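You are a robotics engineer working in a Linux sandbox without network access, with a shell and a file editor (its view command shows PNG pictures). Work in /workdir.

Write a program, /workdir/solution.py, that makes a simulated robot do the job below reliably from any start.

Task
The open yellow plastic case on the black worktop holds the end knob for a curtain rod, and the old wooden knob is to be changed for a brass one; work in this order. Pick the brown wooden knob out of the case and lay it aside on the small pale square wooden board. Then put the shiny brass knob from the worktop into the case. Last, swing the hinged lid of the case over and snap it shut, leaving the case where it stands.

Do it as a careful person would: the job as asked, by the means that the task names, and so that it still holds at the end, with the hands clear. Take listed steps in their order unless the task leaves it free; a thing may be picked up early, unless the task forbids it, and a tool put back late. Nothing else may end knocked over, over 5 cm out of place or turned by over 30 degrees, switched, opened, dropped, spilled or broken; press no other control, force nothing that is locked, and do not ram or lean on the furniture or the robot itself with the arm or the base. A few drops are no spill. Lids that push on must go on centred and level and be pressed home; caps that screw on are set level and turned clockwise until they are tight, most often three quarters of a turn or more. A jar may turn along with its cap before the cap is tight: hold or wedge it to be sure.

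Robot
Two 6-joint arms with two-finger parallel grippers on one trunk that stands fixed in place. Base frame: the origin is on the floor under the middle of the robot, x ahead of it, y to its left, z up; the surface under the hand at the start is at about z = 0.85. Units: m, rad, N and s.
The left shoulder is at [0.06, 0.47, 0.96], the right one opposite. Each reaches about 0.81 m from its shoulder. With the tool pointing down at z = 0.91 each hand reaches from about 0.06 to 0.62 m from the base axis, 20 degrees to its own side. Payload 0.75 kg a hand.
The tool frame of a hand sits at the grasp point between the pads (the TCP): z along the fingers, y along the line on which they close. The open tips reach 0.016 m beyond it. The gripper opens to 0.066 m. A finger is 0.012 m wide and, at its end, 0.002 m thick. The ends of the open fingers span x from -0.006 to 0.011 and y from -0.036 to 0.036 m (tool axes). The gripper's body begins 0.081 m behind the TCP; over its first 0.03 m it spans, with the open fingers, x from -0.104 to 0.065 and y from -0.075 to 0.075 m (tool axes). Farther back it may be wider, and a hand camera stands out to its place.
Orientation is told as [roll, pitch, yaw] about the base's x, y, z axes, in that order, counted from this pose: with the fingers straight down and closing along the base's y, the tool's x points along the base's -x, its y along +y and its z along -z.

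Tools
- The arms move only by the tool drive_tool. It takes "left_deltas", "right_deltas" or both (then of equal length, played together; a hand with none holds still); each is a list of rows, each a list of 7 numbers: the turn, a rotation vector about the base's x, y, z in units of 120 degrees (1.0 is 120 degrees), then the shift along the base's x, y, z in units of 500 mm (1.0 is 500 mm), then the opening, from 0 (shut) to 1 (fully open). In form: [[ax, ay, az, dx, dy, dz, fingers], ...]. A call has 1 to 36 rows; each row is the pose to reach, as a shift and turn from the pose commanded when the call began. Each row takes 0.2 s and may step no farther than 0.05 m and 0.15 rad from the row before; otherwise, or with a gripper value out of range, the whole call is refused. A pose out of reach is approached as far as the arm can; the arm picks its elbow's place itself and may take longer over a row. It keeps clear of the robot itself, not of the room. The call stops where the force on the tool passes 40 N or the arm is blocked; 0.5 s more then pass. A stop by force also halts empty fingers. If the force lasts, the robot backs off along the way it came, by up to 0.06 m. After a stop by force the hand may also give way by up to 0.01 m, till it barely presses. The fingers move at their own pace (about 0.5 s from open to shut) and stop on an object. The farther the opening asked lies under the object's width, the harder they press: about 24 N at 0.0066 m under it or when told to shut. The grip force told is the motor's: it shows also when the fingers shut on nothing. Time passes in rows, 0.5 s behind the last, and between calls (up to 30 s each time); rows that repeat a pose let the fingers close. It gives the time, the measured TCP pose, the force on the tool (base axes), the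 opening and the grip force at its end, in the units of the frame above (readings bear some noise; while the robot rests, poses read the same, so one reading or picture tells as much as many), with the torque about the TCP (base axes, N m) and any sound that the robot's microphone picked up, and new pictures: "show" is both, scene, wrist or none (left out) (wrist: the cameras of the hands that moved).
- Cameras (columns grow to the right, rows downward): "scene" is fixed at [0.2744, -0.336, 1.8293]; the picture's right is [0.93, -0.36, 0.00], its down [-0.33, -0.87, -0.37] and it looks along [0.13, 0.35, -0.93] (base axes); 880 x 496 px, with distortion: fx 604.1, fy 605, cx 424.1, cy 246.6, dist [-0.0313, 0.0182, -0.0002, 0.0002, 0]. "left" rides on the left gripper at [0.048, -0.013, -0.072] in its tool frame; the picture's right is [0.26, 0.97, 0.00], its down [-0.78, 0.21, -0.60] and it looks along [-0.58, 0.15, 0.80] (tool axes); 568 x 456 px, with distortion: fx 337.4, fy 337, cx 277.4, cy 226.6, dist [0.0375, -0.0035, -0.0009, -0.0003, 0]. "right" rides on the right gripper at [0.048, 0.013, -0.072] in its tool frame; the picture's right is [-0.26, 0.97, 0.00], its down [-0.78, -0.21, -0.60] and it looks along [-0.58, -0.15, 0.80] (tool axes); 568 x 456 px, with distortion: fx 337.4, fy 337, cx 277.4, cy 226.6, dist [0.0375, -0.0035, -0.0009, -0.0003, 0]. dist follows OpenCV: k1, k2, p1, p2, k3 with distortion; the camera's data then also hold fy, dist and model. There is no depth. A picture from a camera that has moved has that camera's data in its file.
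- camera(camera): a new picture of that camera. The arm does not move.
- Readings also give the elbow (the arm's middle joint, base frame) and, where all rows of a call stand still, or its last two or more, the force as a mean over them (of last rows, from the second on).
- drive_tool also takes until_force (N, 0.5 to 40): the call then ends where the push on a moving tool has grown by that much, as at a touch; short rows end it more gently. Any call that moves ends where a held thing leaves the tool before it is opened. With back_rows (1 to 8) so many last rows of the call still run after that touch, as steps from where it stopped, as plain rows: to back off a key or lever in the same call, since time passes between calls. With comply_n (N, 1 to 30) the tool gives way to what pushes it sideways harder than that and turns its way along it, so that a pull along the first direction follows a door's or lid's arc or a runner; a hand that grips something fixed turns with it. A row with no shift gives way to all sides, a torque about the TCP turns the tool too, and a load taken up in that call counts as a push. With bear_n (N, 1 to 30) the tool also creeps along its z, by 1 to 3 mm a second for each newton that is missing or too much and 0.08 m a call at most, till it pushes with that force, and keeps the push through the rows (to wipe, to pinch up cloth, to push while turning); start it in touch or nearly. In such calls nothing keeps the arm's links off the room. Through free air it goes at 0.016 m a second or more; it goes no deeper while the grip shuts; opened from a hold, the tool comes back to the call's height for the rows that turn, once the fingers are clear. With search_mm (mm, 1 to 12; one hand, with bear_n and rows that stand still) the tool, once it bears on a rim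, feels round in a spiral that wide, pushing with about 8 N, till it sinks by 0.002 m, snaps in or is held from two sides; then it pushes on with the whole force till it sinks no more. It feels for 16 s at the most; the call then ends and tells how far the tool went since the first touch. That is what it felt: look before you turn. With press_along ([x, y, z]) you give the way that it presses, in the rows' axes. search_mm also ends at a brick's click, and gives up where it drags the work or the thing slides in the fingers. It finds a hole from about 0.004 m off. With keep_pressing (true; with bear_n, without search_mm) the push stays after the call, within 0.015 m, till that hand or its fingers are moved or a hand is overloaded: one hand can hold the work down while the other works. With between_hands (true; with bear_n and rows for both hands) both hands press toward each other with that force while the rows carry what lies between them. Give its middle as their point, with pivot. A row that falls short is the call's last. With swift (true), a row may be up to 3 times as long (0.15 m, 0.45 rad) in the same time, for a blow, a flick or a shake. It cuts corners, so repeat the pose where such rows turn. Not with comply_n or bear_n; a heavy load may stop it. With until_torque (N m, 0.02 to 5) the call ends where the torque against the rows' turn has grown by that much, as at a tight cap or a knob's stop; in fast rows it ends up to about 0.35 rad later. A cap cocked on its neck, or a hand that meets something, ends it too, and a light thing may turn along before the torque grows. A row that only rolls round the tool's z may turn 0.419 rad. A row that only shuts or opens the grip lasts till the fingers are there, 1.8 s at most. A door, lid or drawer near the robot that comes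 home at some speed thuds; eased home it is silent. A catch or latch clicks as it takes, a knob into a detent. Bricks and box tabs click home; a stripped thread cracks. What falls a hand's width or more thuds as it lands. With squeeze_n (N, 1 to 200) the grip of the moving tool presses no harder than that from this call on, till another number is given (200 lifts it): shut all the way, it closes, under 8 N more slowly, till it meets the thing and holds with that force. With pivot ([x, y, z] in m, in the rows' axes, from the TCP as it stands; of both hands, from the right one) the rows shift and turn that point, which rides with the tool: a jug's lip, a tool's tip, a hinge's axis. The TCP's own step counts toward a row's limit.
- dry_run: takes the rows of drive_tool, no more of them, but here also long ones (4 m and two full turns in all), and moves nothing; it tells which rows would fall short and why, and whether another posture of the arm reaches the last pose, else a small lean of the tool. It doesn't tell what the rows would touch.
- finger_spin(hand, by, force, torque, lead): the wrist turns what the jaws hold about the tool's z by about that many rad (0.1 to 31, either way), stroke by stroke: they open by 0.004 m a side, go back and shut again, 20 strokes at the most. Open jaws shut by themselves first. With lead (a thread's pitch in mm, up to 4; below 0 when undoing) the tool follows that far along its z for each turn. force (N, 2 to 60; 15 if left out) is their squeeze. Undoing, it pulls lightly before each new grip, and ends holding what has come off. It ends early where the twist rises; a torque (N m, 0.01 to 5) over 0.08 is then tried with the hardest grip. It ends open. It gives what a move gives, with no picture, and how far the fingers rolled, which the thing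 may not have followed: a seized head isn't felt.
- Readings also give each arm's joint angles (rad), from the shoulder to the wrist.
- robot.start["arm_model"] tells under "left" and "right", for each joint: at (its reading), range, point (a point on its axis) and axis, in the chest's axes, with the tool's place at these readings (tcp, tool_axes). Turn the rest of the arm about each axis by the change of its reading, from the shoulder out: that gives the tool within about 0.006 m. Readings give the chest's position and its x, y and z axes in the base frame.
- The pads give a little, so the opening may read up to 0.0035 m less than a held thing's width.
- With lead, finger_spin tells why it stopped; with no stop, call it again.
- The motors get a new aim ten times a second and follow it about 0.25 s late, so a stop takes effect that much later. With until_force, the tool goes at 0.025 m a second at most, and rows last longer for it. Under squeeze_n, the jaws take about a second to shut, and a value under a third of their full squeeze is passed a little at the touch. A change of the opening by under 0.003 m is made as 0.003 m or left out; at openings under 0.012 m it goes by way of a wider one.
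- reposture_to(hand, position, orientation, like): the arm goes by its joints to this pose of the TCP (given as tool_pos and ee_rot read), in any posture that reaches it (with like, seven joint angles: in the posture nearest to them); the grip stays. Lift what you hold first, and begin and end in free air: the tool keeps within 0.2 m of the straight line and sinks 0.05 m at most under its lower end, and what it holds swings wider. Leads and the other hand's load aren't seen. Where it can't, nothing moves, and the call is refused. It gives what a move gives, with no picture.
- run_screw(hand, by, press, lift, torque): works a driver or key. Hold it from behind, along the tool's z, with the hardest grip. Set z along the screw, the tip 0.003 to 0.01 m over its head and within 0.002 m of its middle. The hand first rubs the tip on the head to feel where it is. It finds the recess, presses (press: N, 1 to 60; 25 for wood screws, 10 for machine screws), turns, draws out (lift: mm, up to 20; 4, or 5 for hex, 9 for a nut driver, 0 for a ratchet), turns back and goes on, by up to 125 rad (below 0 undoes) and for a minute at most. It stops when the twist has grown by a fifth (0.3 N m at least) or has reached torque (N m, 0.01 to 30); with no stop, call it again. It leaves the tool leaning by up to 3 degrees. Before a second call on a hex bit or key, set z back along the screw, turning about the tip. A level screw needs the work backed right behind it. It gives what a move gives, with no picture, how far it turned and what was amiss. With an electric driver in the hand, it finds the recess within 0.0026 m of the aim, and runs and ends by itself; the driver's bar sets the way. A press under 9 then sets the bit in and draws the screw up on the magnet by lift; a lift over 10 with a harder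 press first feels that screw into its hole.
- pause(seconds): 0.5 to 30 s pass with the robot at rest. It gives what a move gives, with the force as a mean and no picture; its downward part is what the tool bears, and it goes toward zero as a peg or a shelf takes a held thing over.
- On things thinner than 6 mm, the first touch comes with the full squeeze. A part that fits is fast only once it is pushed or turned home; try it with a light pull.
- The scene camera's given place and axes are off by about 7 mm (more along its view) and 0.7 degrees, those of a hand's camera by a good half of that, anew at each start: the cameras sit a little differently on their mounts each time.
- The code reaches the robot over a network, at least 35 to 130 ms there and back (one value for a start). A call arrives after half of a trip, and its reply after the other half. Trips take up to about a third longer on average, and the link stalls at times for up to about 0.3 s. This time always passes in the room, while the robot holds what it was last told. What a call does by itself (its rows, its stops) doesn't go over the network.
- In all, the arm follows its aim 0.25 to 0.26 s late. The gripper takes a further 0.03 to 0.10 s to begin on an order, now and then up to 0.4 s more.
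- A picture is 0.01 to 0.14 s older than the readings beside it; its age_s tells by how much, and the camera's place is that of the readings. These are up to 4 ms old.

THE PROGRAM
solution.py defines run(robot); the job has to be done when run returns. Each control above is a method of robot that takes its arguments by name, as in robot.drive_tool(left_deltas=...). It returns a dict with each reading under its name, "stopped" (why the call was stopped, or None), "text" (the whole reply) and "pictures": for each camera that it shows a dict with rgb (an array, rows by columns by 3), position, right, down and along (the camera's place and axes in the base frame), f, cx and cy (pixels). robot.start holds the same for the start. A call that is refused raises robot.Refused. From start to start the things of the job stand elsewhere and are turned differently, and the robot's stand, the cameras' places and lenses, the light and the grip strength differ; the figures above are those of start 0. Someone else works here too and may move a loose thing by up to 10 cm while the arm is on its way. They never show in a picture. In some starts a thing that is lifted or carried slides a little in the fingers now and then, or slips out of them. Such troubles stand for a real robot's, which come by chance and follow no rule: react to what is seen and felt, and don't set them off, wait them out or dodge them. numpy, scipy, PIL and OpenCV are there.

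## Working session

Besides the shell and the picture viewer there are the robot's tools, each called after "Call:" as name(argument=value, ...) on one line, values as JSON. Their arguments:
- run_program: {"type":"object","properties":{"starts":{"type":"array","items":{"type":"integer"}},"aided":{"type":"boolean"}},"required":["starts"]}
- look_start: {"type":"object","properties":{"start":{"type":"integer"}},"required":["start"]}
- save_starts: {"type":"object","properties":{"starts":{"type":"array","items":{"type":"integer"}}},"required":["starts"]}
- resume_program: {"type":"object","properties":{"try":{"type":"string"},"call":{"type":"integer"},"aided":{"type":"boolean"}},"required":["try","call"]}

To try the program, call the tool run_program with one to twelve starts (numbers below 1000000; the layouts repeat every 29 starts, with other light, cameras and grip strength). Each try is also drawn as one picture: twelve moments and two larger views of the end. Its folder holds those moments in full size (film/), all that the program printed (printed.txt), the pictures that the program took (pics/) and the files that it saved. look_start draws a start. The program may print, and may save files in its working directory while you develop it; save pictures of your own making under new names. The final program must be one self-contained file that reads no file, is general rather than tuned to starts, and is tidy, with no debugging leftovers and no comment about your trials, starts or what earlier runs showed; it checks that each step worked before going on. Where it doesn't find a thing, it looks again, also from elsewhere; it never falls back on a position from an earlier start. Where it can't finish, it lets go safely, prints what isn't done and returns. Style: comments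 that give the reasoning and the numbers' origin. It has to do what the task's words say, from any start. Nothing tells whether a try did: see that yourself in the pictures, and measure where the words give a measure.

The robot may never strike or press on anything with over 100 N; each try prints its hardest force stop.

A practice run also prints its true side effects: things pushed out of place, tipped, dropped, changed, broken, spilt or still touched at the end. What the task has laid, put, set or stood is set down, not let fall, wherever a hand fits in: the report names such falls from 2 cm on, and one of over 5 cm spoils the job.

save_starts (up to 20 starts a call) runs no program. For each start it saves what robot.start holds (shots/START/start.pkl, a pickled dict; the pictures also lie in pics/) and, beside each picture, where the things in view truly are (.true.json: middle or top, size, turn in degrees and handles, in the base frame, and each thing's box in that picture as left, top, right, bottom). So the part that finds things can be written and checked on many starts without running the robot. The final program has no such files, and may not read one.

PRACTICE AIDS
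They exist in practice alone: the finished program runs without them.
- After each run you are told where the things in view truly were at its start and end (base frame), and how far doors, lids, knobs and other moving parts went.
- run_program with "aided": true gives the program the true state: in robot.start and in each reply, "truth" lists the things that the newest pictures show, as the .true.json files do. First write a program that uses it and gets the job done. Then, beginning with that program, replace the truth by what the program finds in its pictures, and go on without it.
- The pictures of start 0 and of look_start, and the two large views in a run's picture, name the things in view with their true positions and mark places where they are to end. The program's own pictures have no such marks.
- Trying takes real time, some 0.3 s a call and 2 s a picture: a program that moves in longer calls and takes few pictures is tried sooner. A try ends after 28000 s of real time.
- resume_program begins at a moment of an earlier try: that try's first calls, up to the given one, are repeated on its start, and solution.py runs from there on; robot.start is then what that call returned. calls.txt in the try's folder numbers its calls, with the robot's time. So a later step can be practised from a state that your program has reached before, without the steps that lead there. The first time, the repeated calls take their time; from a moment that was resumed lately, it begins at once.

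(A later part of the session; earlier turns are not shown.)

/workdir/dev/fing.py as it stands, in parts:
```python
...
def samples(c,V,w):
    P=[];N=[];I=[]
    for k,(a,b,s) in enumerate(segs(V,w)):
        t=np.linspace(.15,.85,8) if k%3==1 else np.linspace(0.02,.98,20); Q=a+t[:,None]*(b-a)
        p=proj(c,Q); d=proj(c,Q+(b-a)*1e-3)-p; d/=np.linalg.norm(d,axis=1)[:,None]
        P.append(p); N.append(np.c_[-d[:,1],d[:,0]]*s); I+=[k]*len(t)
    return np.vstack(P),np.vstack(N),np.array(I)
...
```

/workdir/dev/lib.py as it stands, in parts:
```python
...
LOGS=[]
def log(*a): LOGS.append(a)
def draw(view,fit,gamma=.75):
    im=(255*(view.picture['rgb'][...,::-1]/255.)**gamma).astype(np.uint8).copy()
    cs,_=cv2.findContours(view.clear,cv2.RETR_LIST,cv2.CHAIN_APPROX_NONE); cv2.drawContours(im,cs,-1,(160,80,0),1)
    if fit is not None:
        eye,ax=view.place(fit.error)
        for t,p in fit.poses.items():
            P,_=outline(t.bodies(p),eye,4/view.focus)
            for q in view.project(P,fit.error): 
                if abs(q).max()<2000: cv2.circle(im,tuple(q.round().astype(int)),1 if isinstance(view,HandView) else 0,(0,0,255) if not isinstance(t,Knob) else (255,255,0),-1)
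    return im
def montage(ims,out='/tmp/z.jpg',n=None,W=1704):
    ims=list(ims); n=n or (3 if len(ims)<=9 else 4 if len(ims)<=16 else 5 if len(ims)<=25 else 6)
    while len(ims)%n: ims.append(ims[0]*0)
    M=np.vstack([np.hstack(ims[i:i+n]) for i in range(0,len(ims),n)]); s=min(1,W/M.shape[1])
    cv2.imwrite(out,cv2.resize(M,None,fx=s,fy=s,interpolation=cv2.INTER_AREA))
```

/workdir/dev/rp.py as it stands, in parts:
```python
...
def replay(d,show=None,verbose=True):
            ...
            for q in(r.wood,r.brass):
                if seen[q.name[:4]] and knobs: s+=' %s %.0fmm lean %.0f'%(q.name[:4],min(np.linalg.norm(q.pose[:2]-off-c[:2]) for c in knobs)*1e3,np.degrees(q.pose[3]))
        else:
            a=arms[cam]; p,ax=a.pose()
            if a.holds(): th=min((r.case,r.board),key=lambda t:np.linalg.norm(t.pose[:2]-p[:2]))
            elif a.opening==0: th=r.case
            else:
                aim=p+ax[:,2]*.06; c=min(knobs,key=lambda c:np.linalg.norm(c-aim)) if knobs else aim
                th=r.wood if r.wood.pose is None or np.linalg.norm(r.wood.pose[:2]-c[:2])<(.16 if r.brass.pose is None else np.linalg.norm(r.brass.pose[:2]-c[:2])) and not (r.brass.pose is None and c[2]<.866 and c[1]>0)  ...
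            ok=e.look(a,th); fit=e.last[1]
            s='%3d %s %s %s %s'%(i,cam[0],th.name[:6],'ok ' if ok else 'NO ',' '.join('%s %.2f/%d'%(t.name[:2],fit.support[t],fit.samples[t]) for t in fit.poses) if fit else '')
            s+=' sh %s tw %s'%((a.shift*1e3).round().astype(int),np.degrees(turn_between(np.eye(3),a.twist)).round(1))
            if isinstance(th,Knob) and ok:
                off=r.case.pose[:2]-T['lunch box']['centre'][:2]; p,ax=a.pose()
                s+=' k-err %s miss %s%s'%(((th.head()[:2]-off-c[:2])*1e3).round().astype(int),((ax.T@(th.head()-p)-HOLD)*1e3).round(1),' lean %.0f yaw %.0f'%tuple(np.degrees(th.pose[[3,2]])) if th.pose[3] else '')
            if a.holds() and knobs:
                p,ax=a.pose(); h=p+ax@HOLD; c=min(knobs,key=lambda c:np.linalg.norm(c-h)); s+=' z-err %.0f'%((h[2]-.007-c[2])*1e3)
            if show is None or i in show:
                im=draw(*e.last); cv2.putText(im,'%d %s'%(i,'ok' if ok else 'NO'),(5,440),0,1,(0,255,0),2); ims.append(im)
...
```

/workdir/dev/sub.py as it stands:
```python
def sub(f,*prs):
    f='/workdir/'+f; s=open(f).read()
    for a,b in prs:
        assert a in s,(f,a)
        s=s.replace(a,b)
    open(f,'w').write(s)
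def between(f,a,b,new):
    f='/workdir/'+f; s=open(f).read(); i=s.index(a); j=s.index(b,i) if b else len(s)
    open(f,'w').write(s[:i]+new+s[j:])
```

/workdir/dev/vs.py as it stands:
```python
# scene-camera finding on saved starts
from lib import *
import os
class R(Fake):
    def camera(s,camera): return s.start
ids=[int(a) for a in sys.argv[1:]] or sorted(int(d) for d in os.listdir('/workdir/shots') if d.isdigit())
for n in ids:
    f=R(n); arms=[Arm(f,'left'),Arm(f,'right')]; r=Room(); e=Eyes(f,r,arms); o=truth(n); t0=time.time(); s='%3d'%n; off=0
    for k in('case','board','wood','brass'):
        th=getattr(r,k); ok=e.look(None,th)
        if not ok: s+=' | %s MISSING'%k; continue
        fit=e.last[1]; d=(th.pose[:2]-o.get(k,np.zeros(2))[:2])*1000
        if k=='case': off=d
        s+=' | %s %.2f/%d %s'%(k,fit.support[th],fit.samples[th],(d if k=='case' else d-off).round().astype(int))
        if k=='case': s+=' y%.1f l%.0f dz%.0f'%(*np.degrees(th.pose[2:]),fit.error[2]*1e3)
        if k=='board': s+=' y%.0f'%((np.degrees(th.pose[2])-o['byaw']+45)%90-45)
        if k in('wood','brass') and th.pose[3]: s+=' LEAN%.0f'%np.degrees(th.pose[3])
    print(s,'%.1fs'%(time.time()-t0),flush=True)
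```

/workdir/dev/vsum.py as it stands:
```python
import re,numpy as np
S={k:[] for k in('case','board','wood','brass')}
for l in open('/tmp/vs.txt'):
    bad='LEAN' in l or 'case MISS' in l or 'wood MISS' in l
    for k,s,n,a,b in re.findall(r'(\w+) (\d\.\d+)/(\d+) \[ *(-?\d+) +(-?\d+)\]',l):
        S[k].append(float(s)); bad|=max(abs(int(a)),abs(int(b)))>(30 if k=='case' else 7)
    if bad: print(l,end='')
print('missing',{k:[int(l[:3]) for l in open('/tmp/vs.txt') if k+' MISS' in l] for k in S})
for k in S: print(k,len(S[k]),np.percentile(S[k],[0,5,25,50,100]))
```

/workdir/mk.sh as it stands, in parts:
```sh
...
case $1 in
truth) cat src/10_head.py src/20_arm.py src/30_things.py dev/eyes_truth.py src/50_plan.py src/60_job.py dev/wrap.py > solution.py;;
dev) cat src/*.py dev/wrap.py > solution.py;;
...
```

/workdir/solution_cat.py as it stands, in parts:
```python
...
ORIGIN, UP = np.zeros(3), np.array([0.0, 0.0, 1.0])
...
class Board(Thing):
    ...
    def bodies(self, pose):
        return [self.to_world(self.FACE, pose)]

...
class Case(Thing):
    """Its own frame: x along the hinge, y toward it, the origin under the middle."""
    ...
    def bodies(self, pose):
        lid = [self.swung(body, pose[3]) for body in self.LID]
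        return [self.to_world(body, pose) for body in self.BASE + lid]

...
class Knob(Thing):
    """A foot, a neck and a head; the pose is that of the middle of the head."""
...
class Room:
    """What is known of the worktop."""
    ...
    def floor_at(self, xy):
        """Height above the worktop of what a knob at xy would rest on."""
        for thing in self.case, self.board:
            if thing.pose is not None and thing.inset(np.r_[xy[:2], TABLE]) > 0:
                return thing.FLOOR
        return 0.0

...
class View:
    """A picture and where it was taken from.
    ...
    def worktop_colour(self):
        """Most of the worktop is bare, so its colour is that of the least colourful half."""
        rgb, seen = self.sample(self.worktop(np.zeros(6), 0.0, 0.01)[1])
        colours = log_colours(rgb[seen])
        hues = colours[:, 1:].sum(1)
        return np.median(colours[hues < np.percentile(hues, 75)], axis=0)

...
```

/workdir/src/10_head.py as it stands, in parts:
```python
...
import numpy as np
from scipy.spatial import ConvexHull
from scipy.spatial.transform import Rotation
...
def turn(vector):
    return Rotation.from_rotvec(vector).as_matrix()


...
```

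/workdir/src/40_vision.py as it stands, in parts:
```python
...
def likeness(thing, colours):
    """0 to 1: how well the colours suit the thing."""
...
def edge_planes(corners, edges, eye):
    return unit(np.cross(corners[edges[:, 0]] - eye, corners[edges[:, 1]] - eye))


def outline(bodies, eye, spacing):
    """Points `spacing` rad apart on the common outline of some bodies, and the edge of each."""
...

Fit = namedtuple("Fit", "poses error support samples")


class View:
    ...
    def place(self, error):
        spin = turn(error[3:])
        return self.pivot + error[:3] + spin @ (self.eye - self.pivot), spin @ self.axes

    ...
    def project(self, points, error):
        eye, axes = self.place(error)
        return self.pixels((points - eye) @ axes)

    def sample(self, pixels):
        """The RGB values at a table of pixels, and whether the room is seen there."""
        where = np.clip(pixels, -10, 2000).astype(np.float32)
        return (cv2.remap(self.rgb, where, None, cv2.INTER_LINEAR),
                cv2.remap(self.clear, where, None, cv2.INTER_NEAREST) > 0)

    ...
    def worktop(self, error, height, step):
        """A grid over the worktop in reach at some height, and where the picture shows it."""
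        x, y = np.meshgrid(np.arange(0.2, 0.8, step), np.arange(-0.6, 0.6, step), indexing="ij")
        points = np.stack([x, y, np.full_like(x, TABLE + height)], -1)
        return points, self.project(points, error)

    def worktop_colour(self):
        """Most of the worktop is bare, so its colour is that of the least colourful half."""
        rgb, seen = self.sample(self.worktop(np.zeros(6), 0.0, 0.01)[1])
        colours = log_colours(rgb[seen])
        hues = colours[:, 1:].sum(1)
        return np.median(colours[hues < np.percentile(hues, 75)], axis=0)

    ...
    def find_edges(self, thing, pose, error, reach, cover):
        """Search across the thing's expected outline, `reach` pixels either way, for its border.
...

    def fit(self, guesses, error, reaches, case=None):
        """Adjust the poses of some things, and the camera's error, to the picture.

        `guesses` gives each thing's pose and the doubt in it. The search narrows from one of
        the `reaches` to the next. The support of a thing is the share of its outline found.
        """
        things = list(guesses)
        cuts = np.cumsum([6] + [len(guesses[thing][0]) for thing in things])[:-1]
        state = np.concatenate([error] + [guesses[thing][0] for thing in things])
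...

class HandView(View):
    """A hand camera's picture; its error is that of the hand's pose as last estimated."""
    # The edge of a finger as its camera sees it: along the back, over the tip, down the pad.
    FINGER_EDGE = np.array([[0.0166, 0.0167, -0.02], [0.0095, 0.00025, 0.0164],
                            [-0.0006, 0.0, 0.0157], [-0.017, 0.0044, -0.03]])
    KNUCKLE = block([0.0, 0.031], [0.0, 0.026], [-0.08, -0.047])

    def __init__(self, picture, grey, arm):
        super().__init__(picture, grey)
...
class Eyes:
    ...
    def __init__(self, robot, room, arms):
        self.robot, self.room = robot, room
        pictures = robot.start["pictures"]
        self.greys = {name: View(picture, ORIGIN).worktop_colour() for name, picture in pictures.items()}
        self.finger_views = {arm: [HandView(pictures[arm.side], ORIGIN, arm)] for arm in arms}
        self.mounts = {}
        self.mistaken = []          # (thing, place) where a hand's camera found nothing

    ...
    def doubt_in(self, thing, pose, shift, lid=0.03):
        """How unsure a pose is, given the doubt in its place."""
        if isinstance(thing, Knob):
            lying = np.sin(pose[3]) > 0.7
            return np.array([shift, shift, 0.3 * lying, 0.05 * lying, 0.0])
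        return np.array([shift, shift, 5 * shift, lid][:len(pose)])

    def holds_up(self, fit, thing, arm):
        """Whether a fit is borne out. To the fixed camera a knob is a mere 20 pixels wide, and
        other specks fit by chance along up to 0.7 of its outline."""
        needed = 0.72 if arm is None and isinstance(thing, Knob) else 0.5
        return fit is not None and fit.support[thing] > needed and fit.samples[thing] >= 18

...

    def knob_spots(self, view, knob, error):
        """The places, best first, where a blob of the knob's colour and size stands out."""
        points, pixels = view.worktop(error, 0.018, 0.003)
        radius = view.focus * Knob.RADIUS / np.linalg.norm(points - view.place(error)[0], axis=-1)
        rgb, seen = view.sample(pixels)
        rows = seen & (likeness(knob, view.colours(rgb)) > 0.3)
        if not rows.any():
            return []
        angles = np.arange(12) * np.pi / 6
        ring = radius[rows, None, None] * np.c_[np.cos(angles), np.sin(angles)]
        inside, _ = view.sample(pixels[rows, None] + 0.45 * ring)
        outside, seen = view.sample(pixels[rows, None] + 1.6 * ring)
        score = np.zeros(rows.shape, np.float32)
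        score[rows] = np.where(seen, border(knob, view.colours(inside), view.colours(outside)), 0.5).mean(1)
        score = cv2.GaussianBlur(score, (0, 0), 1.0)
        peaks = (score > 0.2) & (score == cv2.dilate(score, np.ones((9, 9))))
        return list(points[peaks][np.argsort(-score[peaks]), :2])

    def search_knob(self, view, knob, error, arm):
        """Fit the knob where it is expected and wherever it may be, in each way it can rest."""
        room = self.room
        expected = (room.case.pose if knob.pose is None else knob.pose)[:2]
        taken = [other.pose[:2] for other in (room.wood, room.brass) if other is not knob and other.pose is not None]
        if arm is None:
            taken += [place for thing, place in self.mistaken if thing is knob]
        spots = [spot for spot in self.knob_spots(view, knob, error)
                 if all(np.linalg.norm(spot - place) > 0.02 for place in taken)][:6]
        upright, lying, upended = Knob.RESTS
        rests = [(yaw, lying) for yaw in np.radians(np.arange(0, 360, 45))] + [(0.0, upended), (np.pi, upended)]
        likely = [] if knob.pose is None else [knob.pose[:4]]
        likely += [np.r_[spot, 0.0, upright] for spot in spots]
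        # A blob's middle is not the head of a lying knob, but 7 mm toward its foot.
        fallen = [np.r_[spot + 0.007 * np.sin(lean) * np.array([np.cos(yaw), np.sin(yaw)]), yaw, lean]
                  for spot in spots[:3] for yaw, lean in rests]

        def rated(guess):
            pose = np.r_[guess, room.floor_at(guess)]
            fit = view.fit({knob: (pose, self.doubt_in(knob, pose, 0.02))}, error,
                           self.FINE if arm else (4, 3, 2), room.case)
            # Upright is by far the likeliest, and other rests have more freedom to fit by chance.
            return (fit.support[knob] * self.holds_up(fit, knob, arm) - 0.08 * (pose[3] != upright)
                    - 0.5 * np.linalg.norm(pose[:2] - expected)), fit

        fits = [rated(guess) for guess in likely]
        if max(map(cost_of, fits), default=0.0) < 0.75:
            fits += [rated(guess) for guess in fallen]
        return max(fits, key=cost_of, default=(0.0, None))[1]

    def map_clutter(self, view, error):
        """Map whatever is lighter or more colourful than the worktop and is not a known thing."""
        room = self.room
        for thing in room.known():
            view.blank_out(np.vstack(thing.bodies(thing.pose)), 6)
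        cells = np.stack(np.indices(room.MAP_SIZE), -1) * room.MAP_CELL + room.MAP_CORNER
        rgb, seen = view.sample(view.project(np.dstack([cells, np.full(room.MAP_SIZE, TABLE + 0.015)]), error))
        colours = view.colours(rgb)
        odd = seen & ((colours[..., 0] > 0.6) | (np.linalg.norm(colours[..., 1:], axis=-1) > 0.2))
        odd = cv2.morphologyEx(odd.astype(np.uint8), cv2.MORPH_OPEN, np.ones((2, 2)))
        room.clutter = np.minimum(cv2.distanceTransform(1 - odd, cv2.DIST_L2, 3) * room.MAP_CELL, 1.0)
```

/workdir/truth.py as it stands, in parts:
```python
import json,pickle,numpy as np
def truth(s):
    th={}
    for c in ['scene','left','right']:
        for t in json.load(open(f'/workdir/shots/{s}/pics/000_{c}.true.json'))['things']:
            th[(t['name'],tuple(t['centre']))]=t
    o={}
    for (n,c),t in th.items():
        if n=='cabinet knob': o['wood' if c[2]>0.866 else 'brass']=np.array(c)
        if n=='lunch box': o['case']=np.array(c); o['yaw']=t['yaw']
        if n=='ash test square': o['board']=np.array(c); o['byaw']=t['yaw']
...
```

```bash
cd /workdir/dev; cp -r ../src /tmp/src_bak1; python3 - <<'EOF'
from sub import *
f='src/40_vision.py'
sub('src/10_head.py',("from scipy.spatial import ConvexHull","from scipy.linalg import block_diag\nfrom scipy.spatial import ConvexHull"))
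sub(f,('''Fit = namedtuple("Fit", "poses error support samples")
''','''# What a picture has told so far. The `state` is the camera's error and then, each in its
# slot, the poses of the things found; the doubt left in it is a table of independent `moves`
# of one standard deviation. Of the latest thing's outline, `samples` points should be
# visible, and `support` is the share of them that was found.
Fit = namedtuple("Fit", "state moves slots support samples")
'''),
('''least colourful half''','''less colourful three quarters'''),
('''        """Most of the worktop is bare, so its colour is that of the less colourful three quarters."""''','''        """Most of the worktop is bare, so the most colourful quarter is left out."""'''))
between(f,"    def fit(self, guesses","class HandView",'''    def fit(self, known, thing, guess, doubt, reaches, cover=None):
        """Add a thing to a fit: adjust its pose, and the camera's error, to the picture.

        The search narrows from one of the `reaches` to the next.
        """
        prior = state = np.r_[known.state, guess]
        slot = slice(len(known.state), len(state))
        moves = block_diag(known.moves, np.diag(doubt))
        moves = moves[moves.any(1)]
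        strayed = np.zeros(len(moves))

        def gaps(state):
            eye, axes = self.place(state[:6])
            planes = edge_planes(np.vstack(thing.bodies(state[slot])), edges, eye)
            return (planes @ axes * sights).sum(1) * self.focus

        for reach in reaches:
            edges, sights, quality = self.find_edges(thing, state[slot], state[:6], reach, cover)
            gap, change = gaps(state), np.zeros(len(moves))
            slopes = np.array([gaps(state + 0.01 * move) - gap for move in moves]).T / 0.01
            # Least squares that heeds a point the less the worse it fits. Neighbouring points
            # err together, so each is trusted to 2 pixels only, or to a third of the reach.
            for scale in reach / np.array([1.0, 2.0, 3.0, 4.0, 4.0]):
                weights = quality / (1 + ((gap + slopes @ change) / scale) ** 2) ** 2 / max(2.0, reach / 3) ** 2
                precision = slopes.T * weights @ slopes + np.eye(len(moves))
                change = -np.linalg.solve(precision, slopes.T * weights @ gap + strayed)
            strayed = strayed + change
            state = prior + strayed @ moves
        support = (quality * np.exp(-(gaps(state) / 1.5) ** 2)).sum() / max(len(quality), 1)
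        return Fit(state, np.linalg.solve(np.linalg.cholesky(precision), moves),
                   {**known.slots, thing: slot}, support, len(quality))


''')
between(f,"    def holds_up(","    def knob_spots(",'''    def holds_up(self, fit, thing):
        """Whether a fit is borne out. A far knob is a mere 20 pixels wide, with 30 samples, and
        specks of that size fit by chance along up to 0.7 of its outline."""
        if fit is None or fit.samples < 18:
            return False
        return fit.support > (np.interp(fit.samples, [35, 60], [0.72, 0.5]) if isinstance(thing, Knob) else 0.5)

    def look(self, arm, thing):
        """Look for a thing with a hand's camera, or with the fixed one if `arm` is None."""
        view, room = self.view(arm), self.room
        known = Fit(np.zeros(6), np.diag(view.doubt), {}, 0.0, 0)
        # The big things come first: they tell the camera's error, and where knobs can rest.
        for big in room.case, room.board:
            fit = None if big.pose is None else view.fit(
                known, big, big.pose, self.doubt_in(big, big.pose, 0.003 if arm else 0.015), self.COARSE)
            if not self.holds_up(fit, big) and (big is thing or arm is None):
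                fit = self.search_big(view, known, big)
            log('    fit', big.name, fit and (round(float(fit.support), 2), fit.samples))
            if self.holds_up(fit, big):
                known, big.pose = fit, fit.state[fit.slots[big]]
        if isinstance(thing, Knob):
            fit = self.search_knob(view, known, thing, arm)
            log('    fit', thing.name, fit and (round(float(fit.support), 2), fit.samples))
            if self.holds_up(fit, thing):
                known = fit
            elif arm is not None and thing.pose is not None:
                self.mistaken.append((thing, thing.pose[:2].copy()))
        for seen, slot in known.slots.items():
            seen.pose = known.state[slot]
        self.last = view, known
        error = known.state[:6]
        if arm is None:
            self.map_clutter(view, error)
        else:
            arm.shift, arm.twist = arm.shift + error[:3], turn(error[3:]) @ arm.twist
        log('  look', arm and arm.side, thing.name, thing in known.slots)
        return thing in known.slots

    def search_big(self, view, known, thing):
        """Try the case or the board, at every yaw, on each patch of its colour and size."""
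        points, pixels = view.worktop(known.state[:6], 0.05 if thing is self.room.case else thing.FLOOR, 0.004)
        rgb, seen = view.sample(pixels)
        colours = view.colours(rgb)
        patches = seen & (likeness(thing, colours) > 0.5) & (colours[..., 0] > 0.3)
        count, labels = cv2.connectedComponents(cv2.erode(patches.astype(np.uint8), np.ones((3, 3))))
        if thing is self.room.board:
            turns = [[yaw] for yaw in np.radians([0, 30, 60])]
        elif thing.pose is None:
            turns = [[yaw, Case.WIDE_OPEN] for yaw in np.radians(np.arange(0, 360, 30))]
        else:
            turns = [[thing.pose[2] + yaw, lid] for yaw in (0.0, -0.5, 0.5) for lid in (0.0, 1.0, Case.WIDE_OPEN)]
        fits = []
        for patch in (points[labels == label] for label in range(1, count)):
            if 0.25 < len(patch) * 0.004 ** 2 / thing.SIZE ** 2 < 4:
                for rest in turns:
                    middle = np.vstack(thing.bodies(np.r_[0.0, 0.0, rest])).mean(0)
                    pose = np.r_[(patch.mean(0) - middle)[:2], rest]
                    fits.append(view.fit(known, thing, pose, self.doubt_in(thing, pose, 0.05, 0.3), self.COARSE))
        return max(fits, key=lambda fit: fit.support ** 2 * fit.samples, default=None)

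''')
between(f,"    def search_knob(","    def map_clutter(",'''    def search_knob(self, view, known, knob, arm):
        """Fit the knob where it is expected and wherever it may be, in each way it can rest."""
        room = self.room
        expected = (room.case.pose if knob.pose is None else knob.pose)[:2]
        taken = [other.pose[:2] for other in (room.wood, room.brass) if other is not knob and other.pose is not None]
        if arm is None:
            taken += [place for thing, place in self.mistaken if thing is knob]

        def possible(spot):
            # The wooden knob starts in the case, and no knob out of the arms' reach.
            if knob is room.wood and knob.pose is None:
                return room.floor_at(spot) == Case.FLOOR
            return (all(np.linalg.norm(spot - place) > 0.02 for place in taken)
                    and min(np.linalg.norm(spot - shoulder) for shoulder in self.shoulders) < 0.72)

        def rated(guess):
            pose = np.r_[guess, room.floor_at(guess)]
            fit = view.fit(known, knob, pose, self.doubt_in(knob, pose, 0.02),
                           self.FINE if arm else (4, 3, 2), room.case)
            # Upright is by far the likeliest, and other rests have more freedom to fit by chance.
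            return (fit.support * self.holds_up(fit, knob) - 0.08 * (pose[3] != upright)
                    - 0.5 * np.linalg.norm(pose[:2] - expected)), fit

        upright, lying, upended = Knob.RESTS
        spots = list(filter(possible, self.knob_spots(view, knob, known.state[:6])))[:6]
        fits = [rated(np.r_[spot, 0.0, upright]) for spot in spots]
        if knob.pose is not None and possible(expected):
            fits.append(rated(knob.pose[:4]))
        # From afar, only a knob that has been seen standing is taken to have fallen.
        if max(map(cost_of, fits), default=0.0) < 0.75 and (arm or knob.pose is not None):
            rests = [(yaw, lying) for yaw in np.radians(np.arange(0, 360, 45))] + [(0.0, upended), (np.pi, upended)]
            # A blob's middle is not the head of a lying knob, but 7 mm toward its foot.
            fits += [rated(np.r_[spot + 0.007 * np.sin(lean) * np.array([np.cos(yaw), np.sin(yaw)]), yaw, lean])
                     for spot in spots[:3] for yaw, lean in rests]
        return max(fits, key=cost_of, default=(0.0, None))[1]

''')
sub(f,("        self.mounts = {}\n","        self.mounts, self.shoulders = {}, [arm.shoulder[:2] for arm in arms]\n"))
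sub('dev/lib.py',('''        eye,ax=view.place(fit.error)
        for t,p in fit.poses.items():
            P,_=outline(t.bodies(p),eye,4/view.focus)
            for q in view.project(P,fit.error): ''','''        eye,ax=view.place(fit.state[:6])
        for t,sl in fit.slots.items():
            P,_=outline(t.bodies(fit.state[sl]),eye,4/view.focus)
            for q in view.project(P,fit.state[:6]): '''),
("def log(*a): LOGS.append(a)","""def log(*a): LOGS.append(a)
def fits():
    o=' '.join('%s %s'%(a[1][:2],'%.2f/%d'%a[2] if a[2] else '-') for a in LOGS if a[0]=='    fit'); LOGS.clear(); return o"""))
sub('dev/vs.py',("fit.support[th],fit.samples[th]","*[a for a in LOGS if a[0]=='    fit' and a[1]==th.name][-1][2]"),("fit.error[2]","fit.state[2]"))
sub('dev/rp.py',("ok=e.look(a,th); fit=e.last[1]","LOGS.clear(); ok=e.look(a,th); fit=e.last[1]"),("' '.join('%s %.2f/%d'%(t.name[:2],fit.support[t],fit.samples[t]) for t in fit.poses) if fit else ''","fits()"),
("th=r.wood if r.wood.pose is None or np.linalg.norm(r.wood.pose[:2]-c[:2])<(.16 if r.brass.pose is None else np.linalg.norm(r.brass.pose[:2]-c[:2])) and not (r.brass.pose is None and c[2]<.866 and c[1]>0) else r.brass","th=r.brass if r.wood.pose is not None and r.floor_at(r.wood.pose)==Board.FLOOR and np.linalg.norm(r.wood.pose[:2]-c[:2])>.05 else r.wood"))
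EOF
python3 rp.py 011_start28 67 69 71 73 93 106 108 132 137 2>&1 | cut -c1-170 & python3 vs.py > /tmp/vs.txt; wait; python3 vsum.py
```

```text
  3 scene ypw- lid 105.0/105.0 wood 1mm lean 0 0.6s
  4 scene ypw- lid 105.0/105.0 wood 0mm lean 0 0.4s
  5 scene ypw- lid 105.1/105.0 wood 0mm lean 0 0.4s
  8 r wooden ok  ye 0.91/145 pa 0.00/0 wo 0.92/79 sh [-2  0  6] tw [2.2 0.8 0.8] k-err [0 0] miss [  1.2  -0.6 110.4] 0.4s
 10 r wooden ok  ye 0.93/123 pa 0.00/0 wo 0.87/64 sh [-1  0  4] tw [2.5 0.9 1.2] k-err [1 2] miss [ 16.9 -51.4  56.7] 0.4s
 12 r wooden ok  ye 0.92/141 pa 0.00/0 wo 0.90/67 sh [-1  0  6] tw [2.3 0.9 1. ] k-err [1 2] miss [ 15.4 -52.1 110.2] 0.5s
 16 l wooden ok  ye 0.92/59 pa 0.00/0 wo 0.95/79 sh [-5  6 -4] tw [-4.6  3.8  3. ] k-err [1 0] miss [-14.2  -3.4 109.6] 0.3s
 18 l wooden ok  ye 0.99/38 pa 0.00/0 wo 0.89/77 sh [-4  6 -4] tw [-5.   3.6  3.1] k-err [ 2 -1] miss [-7.4 -6.  53. ] 0.4s
 20 l wooden ok  ye 1.00/19 pa 0.00/0 wo 0.75/71 sh [-3  6 -4] tw [-5.6  2.9  3.1] k-err [ 3 -3] miss [-5.6 -5.3 16.7] 0.5s
 22 l wooden ok  ye 0.00/0 pa 0.00/0 wo 0.73/73 sh [-3  6 -3] tw [-5.7  3.9  3.2] k-err [ 4 -4] miss [-3.9 -4.6 -0.5] 1.0s
 28 l pale b ok  ye 0.00/0 pa 0.96/39 sh [2 3 4] tw [-4.7  4.3  3.5] z-err -4 0.0s
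 30 l pale b ok  ye 0.00/0 pa 1.00/48 sh [2 3 6] tw [-4.4  4.7  3.6] z-err -3 0.0s
 36 l brass  NO  ye 0.00/0 pa 1.00/26 br 0.26/51 sh [1 3 5] tw [-4.4  4.9  3.5] 0.8s
 40 r brass  NO  ye 0.94/25 pa 1.00/46 br 0.65/9 sh [0 3 2] tw [3.2 0.4 0.5] 1.4s
 42 r brass  ok  ye 0.95/23 pa 1.00/37 br 0.77/18 sh [1 3 1] tw [3.  1.  0.8] k-err [172 339] miss [-371.4  -35.1   74.5] lean 78 yaw 178 0.9s
 44 r brass  NO  ye 1.00/2 pa 0.96/26 br 0.12/16 sh [2 3 1] tw [3.1 1.2 0.4] 0.8s
 46 r brass  NO  ye 0.00/0 pa 1.00/25 br 0.00/0 sh [2 3 1] tw [3.  1.2 0.4] 0.8s
 50 r pale b ok  ye 0.85/11 pa 1.00/47 sh [-2  2  2] tw [2.7 1.8 0.8] z-err -6 0.0s
 52 r pale b ok  ye 0.97/12 pa 1.00/57 sh [-2  2  2] tw [2.6 1.7 0.6] z-err -7 0.0s
 61 r wooden ok  ye 0.84/89 pa 0.99/65 wo 0.88/76 sh [-3  2  2] tw [2.1 1.7 0.7] k-err [-2  1] miss [  1.8   2.5 103.6] lean 76 yaw 160 0.6s
 64 scene ypw- lid 105.1/105.0 wood 1mm lean 76 0.8s
 67 l brass  NO  ye 0.53/105 pa 0.81/15 br 0.97/2 sh [-13   6   7] tw [-1.1  3.5 11. ] 0.8s
 69 l brass  ok  ye 0.47/102 pa 0.95/8 br 0.54/76 sh [-13   5   7] tw [-0.7  3.8 10.9] k-err [113 -20] miss [-41.4  64.8 147.9] lean 167 yaw 0 0.8s
 71 l brass  NO  ye 0.59/123 pa 0.00/0 br 0.40/74 sh [-9 10  3] tw [-0.2  3.7 11.5] 0.9s
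 73 l brass  NO  ye 0.60/116 pa 0.00/0 br 0.00/0 sh [-8 11  3] tw [-0.1  4.1 11.4] 1.0s
 79 l yellow ok  ye 0.78/31 pa 0.94/46 sh [0 9 7] tw [-0.8  2.6  8.5] z-err 5 0.0s
 81 l yellow ok  ye 0.83/34 pa 0.91/42 sh [ 1 10  3] tw [-0.7  2.7  8.5] z-err 3 0.0s
 89 l brass  ok  ye 0.84/86 pa 0.86/47 br 0.81/78 sh [-1 11  3] tw [-1.6  1.7  7.9] k-err [-2 -4] miss [  6.3  -8.7 123.7] 0.3s
 93 l brass  ok  ye 0.83/38 pa 0.00/0 br 0.92/74 sh [-9  0 -2] tw [-4.   4.3  4. ] k-err [4 1] miss [-17.4   1.  114.9] 0.2s
 95 l brass  ok  ye 0.78/16 pa 0.00/0 br 0.93/76 sh [-9  0 -3] tw [-5.4  5.6  4. ] k-err [ 1 -3] miss [-12.9  -1.5  53.9] 0.1s
 97 l brass  ok  ye 0.79/2 pa 0.00/0 br 0.85/80 sh [-9  0 -4] tw [-5.8  6.   4. ] k-err [ 2 -4] miss [-10.7  -4.2  18.9] 0.1s
 99 l brass  ok  ye 0.00/0 pa 0.00/0 br 0.92/82 sh [-9  0 -5] tw [-5.6  4.3  3.8] k-err [ 1 -4] miss [-6.3 -4.1 -1.6] 0.1s
106 l brass  ok  ye 0.84/38 pa 0.00/0 br 0.91/73 sh [-11   0  -3] tw [-5.1  4.2  4.2] k-err [ 2 -1] miss [ 5.3  9.4 85.8] 0.2s
108 l brass  ok  ye 0.87/35 pa 0.00/0 br 0.94/71 sh [-12   0  -2] tw [-4.9  4.4  4.3] k-err [ 2 -1] miss [-19.5   1.8 112.4] 0.2s
110 l brass  ok  ye 0.69/17 pa 0.00/0 br 0.92/76 sh [-12   0  -3] tw [-5.6  5.8  4.3] k-err [-1 -3] miss [-14.8  -1.1  53.7] 0.1s
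112 l brass  ok  ye 0.59/4 pa 0.00/0 br 0.82/80 sh [-12   0  -4] tw [-5.7  6.1  4.3] k-err [ 0 -4] miss [-9.8 -4.  18.8] 0.1s
114 l brass  ok  ye 0.00/1 pa 0.00/0 br 0.89/82 sh [-12   0  -5] tw [-5.2  4.4  4.2] k-err [-1 -5] miss [-9.3 -4.6 -1.3] 0.1s
121 l yellow ok  ye 0.94/45 pa 0.00/0 sh [-7  2 -2] tw [-5.6  2.6  3.7] z-err -5 0.0s
123 l yellow ok  ye 0.96/29 pa 0.00/0 sh [-12   1  -2] tw [-4.8  1.9  3.2] z-err -5 0.0s
132 l brass  ok  ye 0.93/91 pa 0.00/0 br 0.64/78 sh [-9 -4 -2] tw [-5.3  2.2  3.3] k-err [-2  0] miss [-18.6  15.4 107.3] 0.9s
135 scene ypw- lid 105.0/105.0 wood 1mm lean 76 0.9s
137 l yellow ok  ye 0.87/62 pa 0.58/40 sh [-7 -1  3] tw [-5.1  0.9  5.4] 0.0s
142 scene ypw- lid 4.7/2.6 wood 5mm lean 0 1.0s
144 l yellow ok  ye 0.89/32 pa 0.00/0 sh [-6  2  4] tw [-5.5  0.3  5.9] 0.0s
155 scene ypw- lid 3.1/-0.0 wood 7mm lean 0 0.9s
156 scene ypw- lid 2.6/-0.0 wood 6mm lean 0 0.9s
{'right': array([4.7, 1.7, 0.2]), 'left': array([ 1.3, -1.3, -4.3])}
  0 | case 0.74/149 [-4  6] y-0.6 l105 dz-0 | board 0.98/79 [-2  0] y-0 | wood MISSING | brass 0.97/29 [2 1] 0.5s
 17 | case 0.95/91 [4 6] y0.7 l105 dz-6 | board 1.00/68 [ 2 -1] y1 | wood MISSING | brass 0.97/27 [ 0 -1] 0.6s
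 46 | case 0.75/145 [ 6 -6] y359.3 l103 dz-8 | board 0.98/70 [-1 -1] y-1 | wood 0.97/30 [ 0 -1] | brass 0.80/21 [ 413 -111] 0.6s
104 | case 0.69/155 [-14  15] y359.9 l105 dz-4 | board 0.98/68 [ 3 -4] y0 | wood 0.85/30 [3 7] | brass 0.78/18 [ -17 -172] 0.6s
115 | case 0.74/145 [-3 23] y-0.2 l105 dz-14 | board 0.97/71 [ 1 -6] y-0 | wood 0.94/31 [ 0 -1] | brass 0.74/23 [   0 -166] 0.5s
133 | case 0.71/147 [-7  7] y-0.2 l104 dz5 | board MISSING | wood 0.98/22 [0 0] | brass 0.76/20 [336 253] 0.7s
202 | case 0.81/148 [ 4 -4] y0.3 l105 dz-9 | board MISSING | wood 0.97/31 [0 0] | brass 0.75/26 [312 332] 0.5s
missing {'case': [], 'board': [35, 133, 162, 202], 'wood': [0, 17], 'brass': [28, 57, 75, 86, 144, 162, 173, 213]}
case 80 [0.66  0.709 0.76  0.82  0.95 ]
board 76 [0.5  0.77 0.95 0.98 1.  ]
wood 78 [0.79   0.8185 0.86   0.9    0.99  ]
brass 72 [0.72  0.771 0.89  0.93  0.98 ]
```

View /tmp/z.jpg

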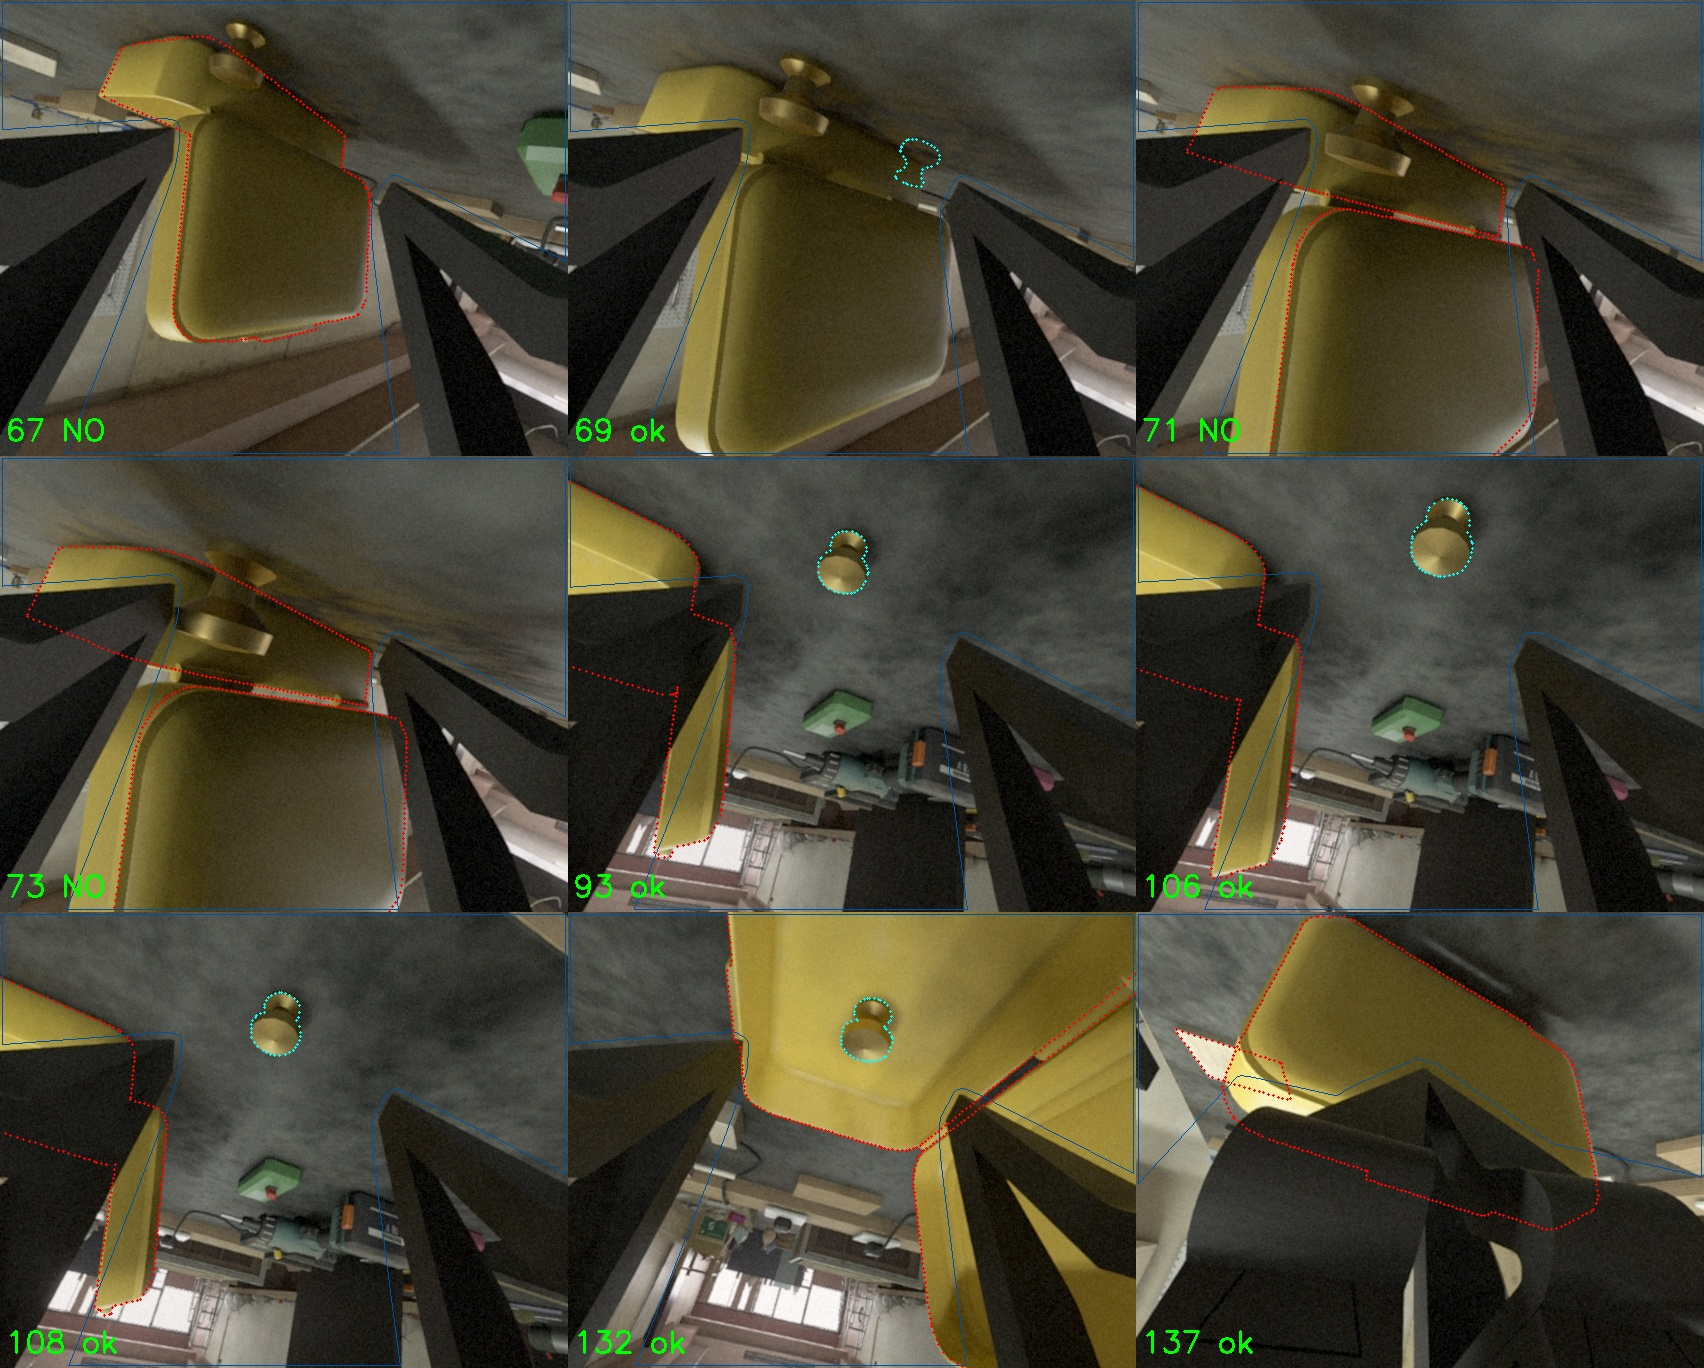

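```bash
cd /workdir/dev; cat > c1.py <<'EOF'
from lib import *
L=pickle.load(open('/workdir/runs/011_start28/log.pkl','rb'))
grey=View(L[0][2]['pictures']['left'],ORIGIN).worktop_colour(); print(grey)
ims=[]
for i in (67,71):
    v=View(L[i][2]['pictures']['left'],grey); c=v.colours(v.rgb)
    def cm(a,lo,hi): return cv2.applyColorMap((np.clip((a-lo)/(hi-lo),0,1)*255).astype(np.uint8),cv2.COLORMAP_TURBO)
    ims+=[cm(c[...,0],-1.2,1.2),cm(c[...,1],-.1,.5),cm(c[...,2],-.1,1.3)]
    ims+=[cm(likeness(Room().case,c),0,1),cm(likeness(Room().brass,c),0,1),cv2.resize((255*(v.picture['rgb'][0:228,130:414,::-1]/255.)**.6).astype(np.uint8),None,fx=2,fy=2)]
montage(ims,n=3,W=1500)
EOF
python3 c1.py
```

```text
[ 3.938 -0.027  0.102]
```

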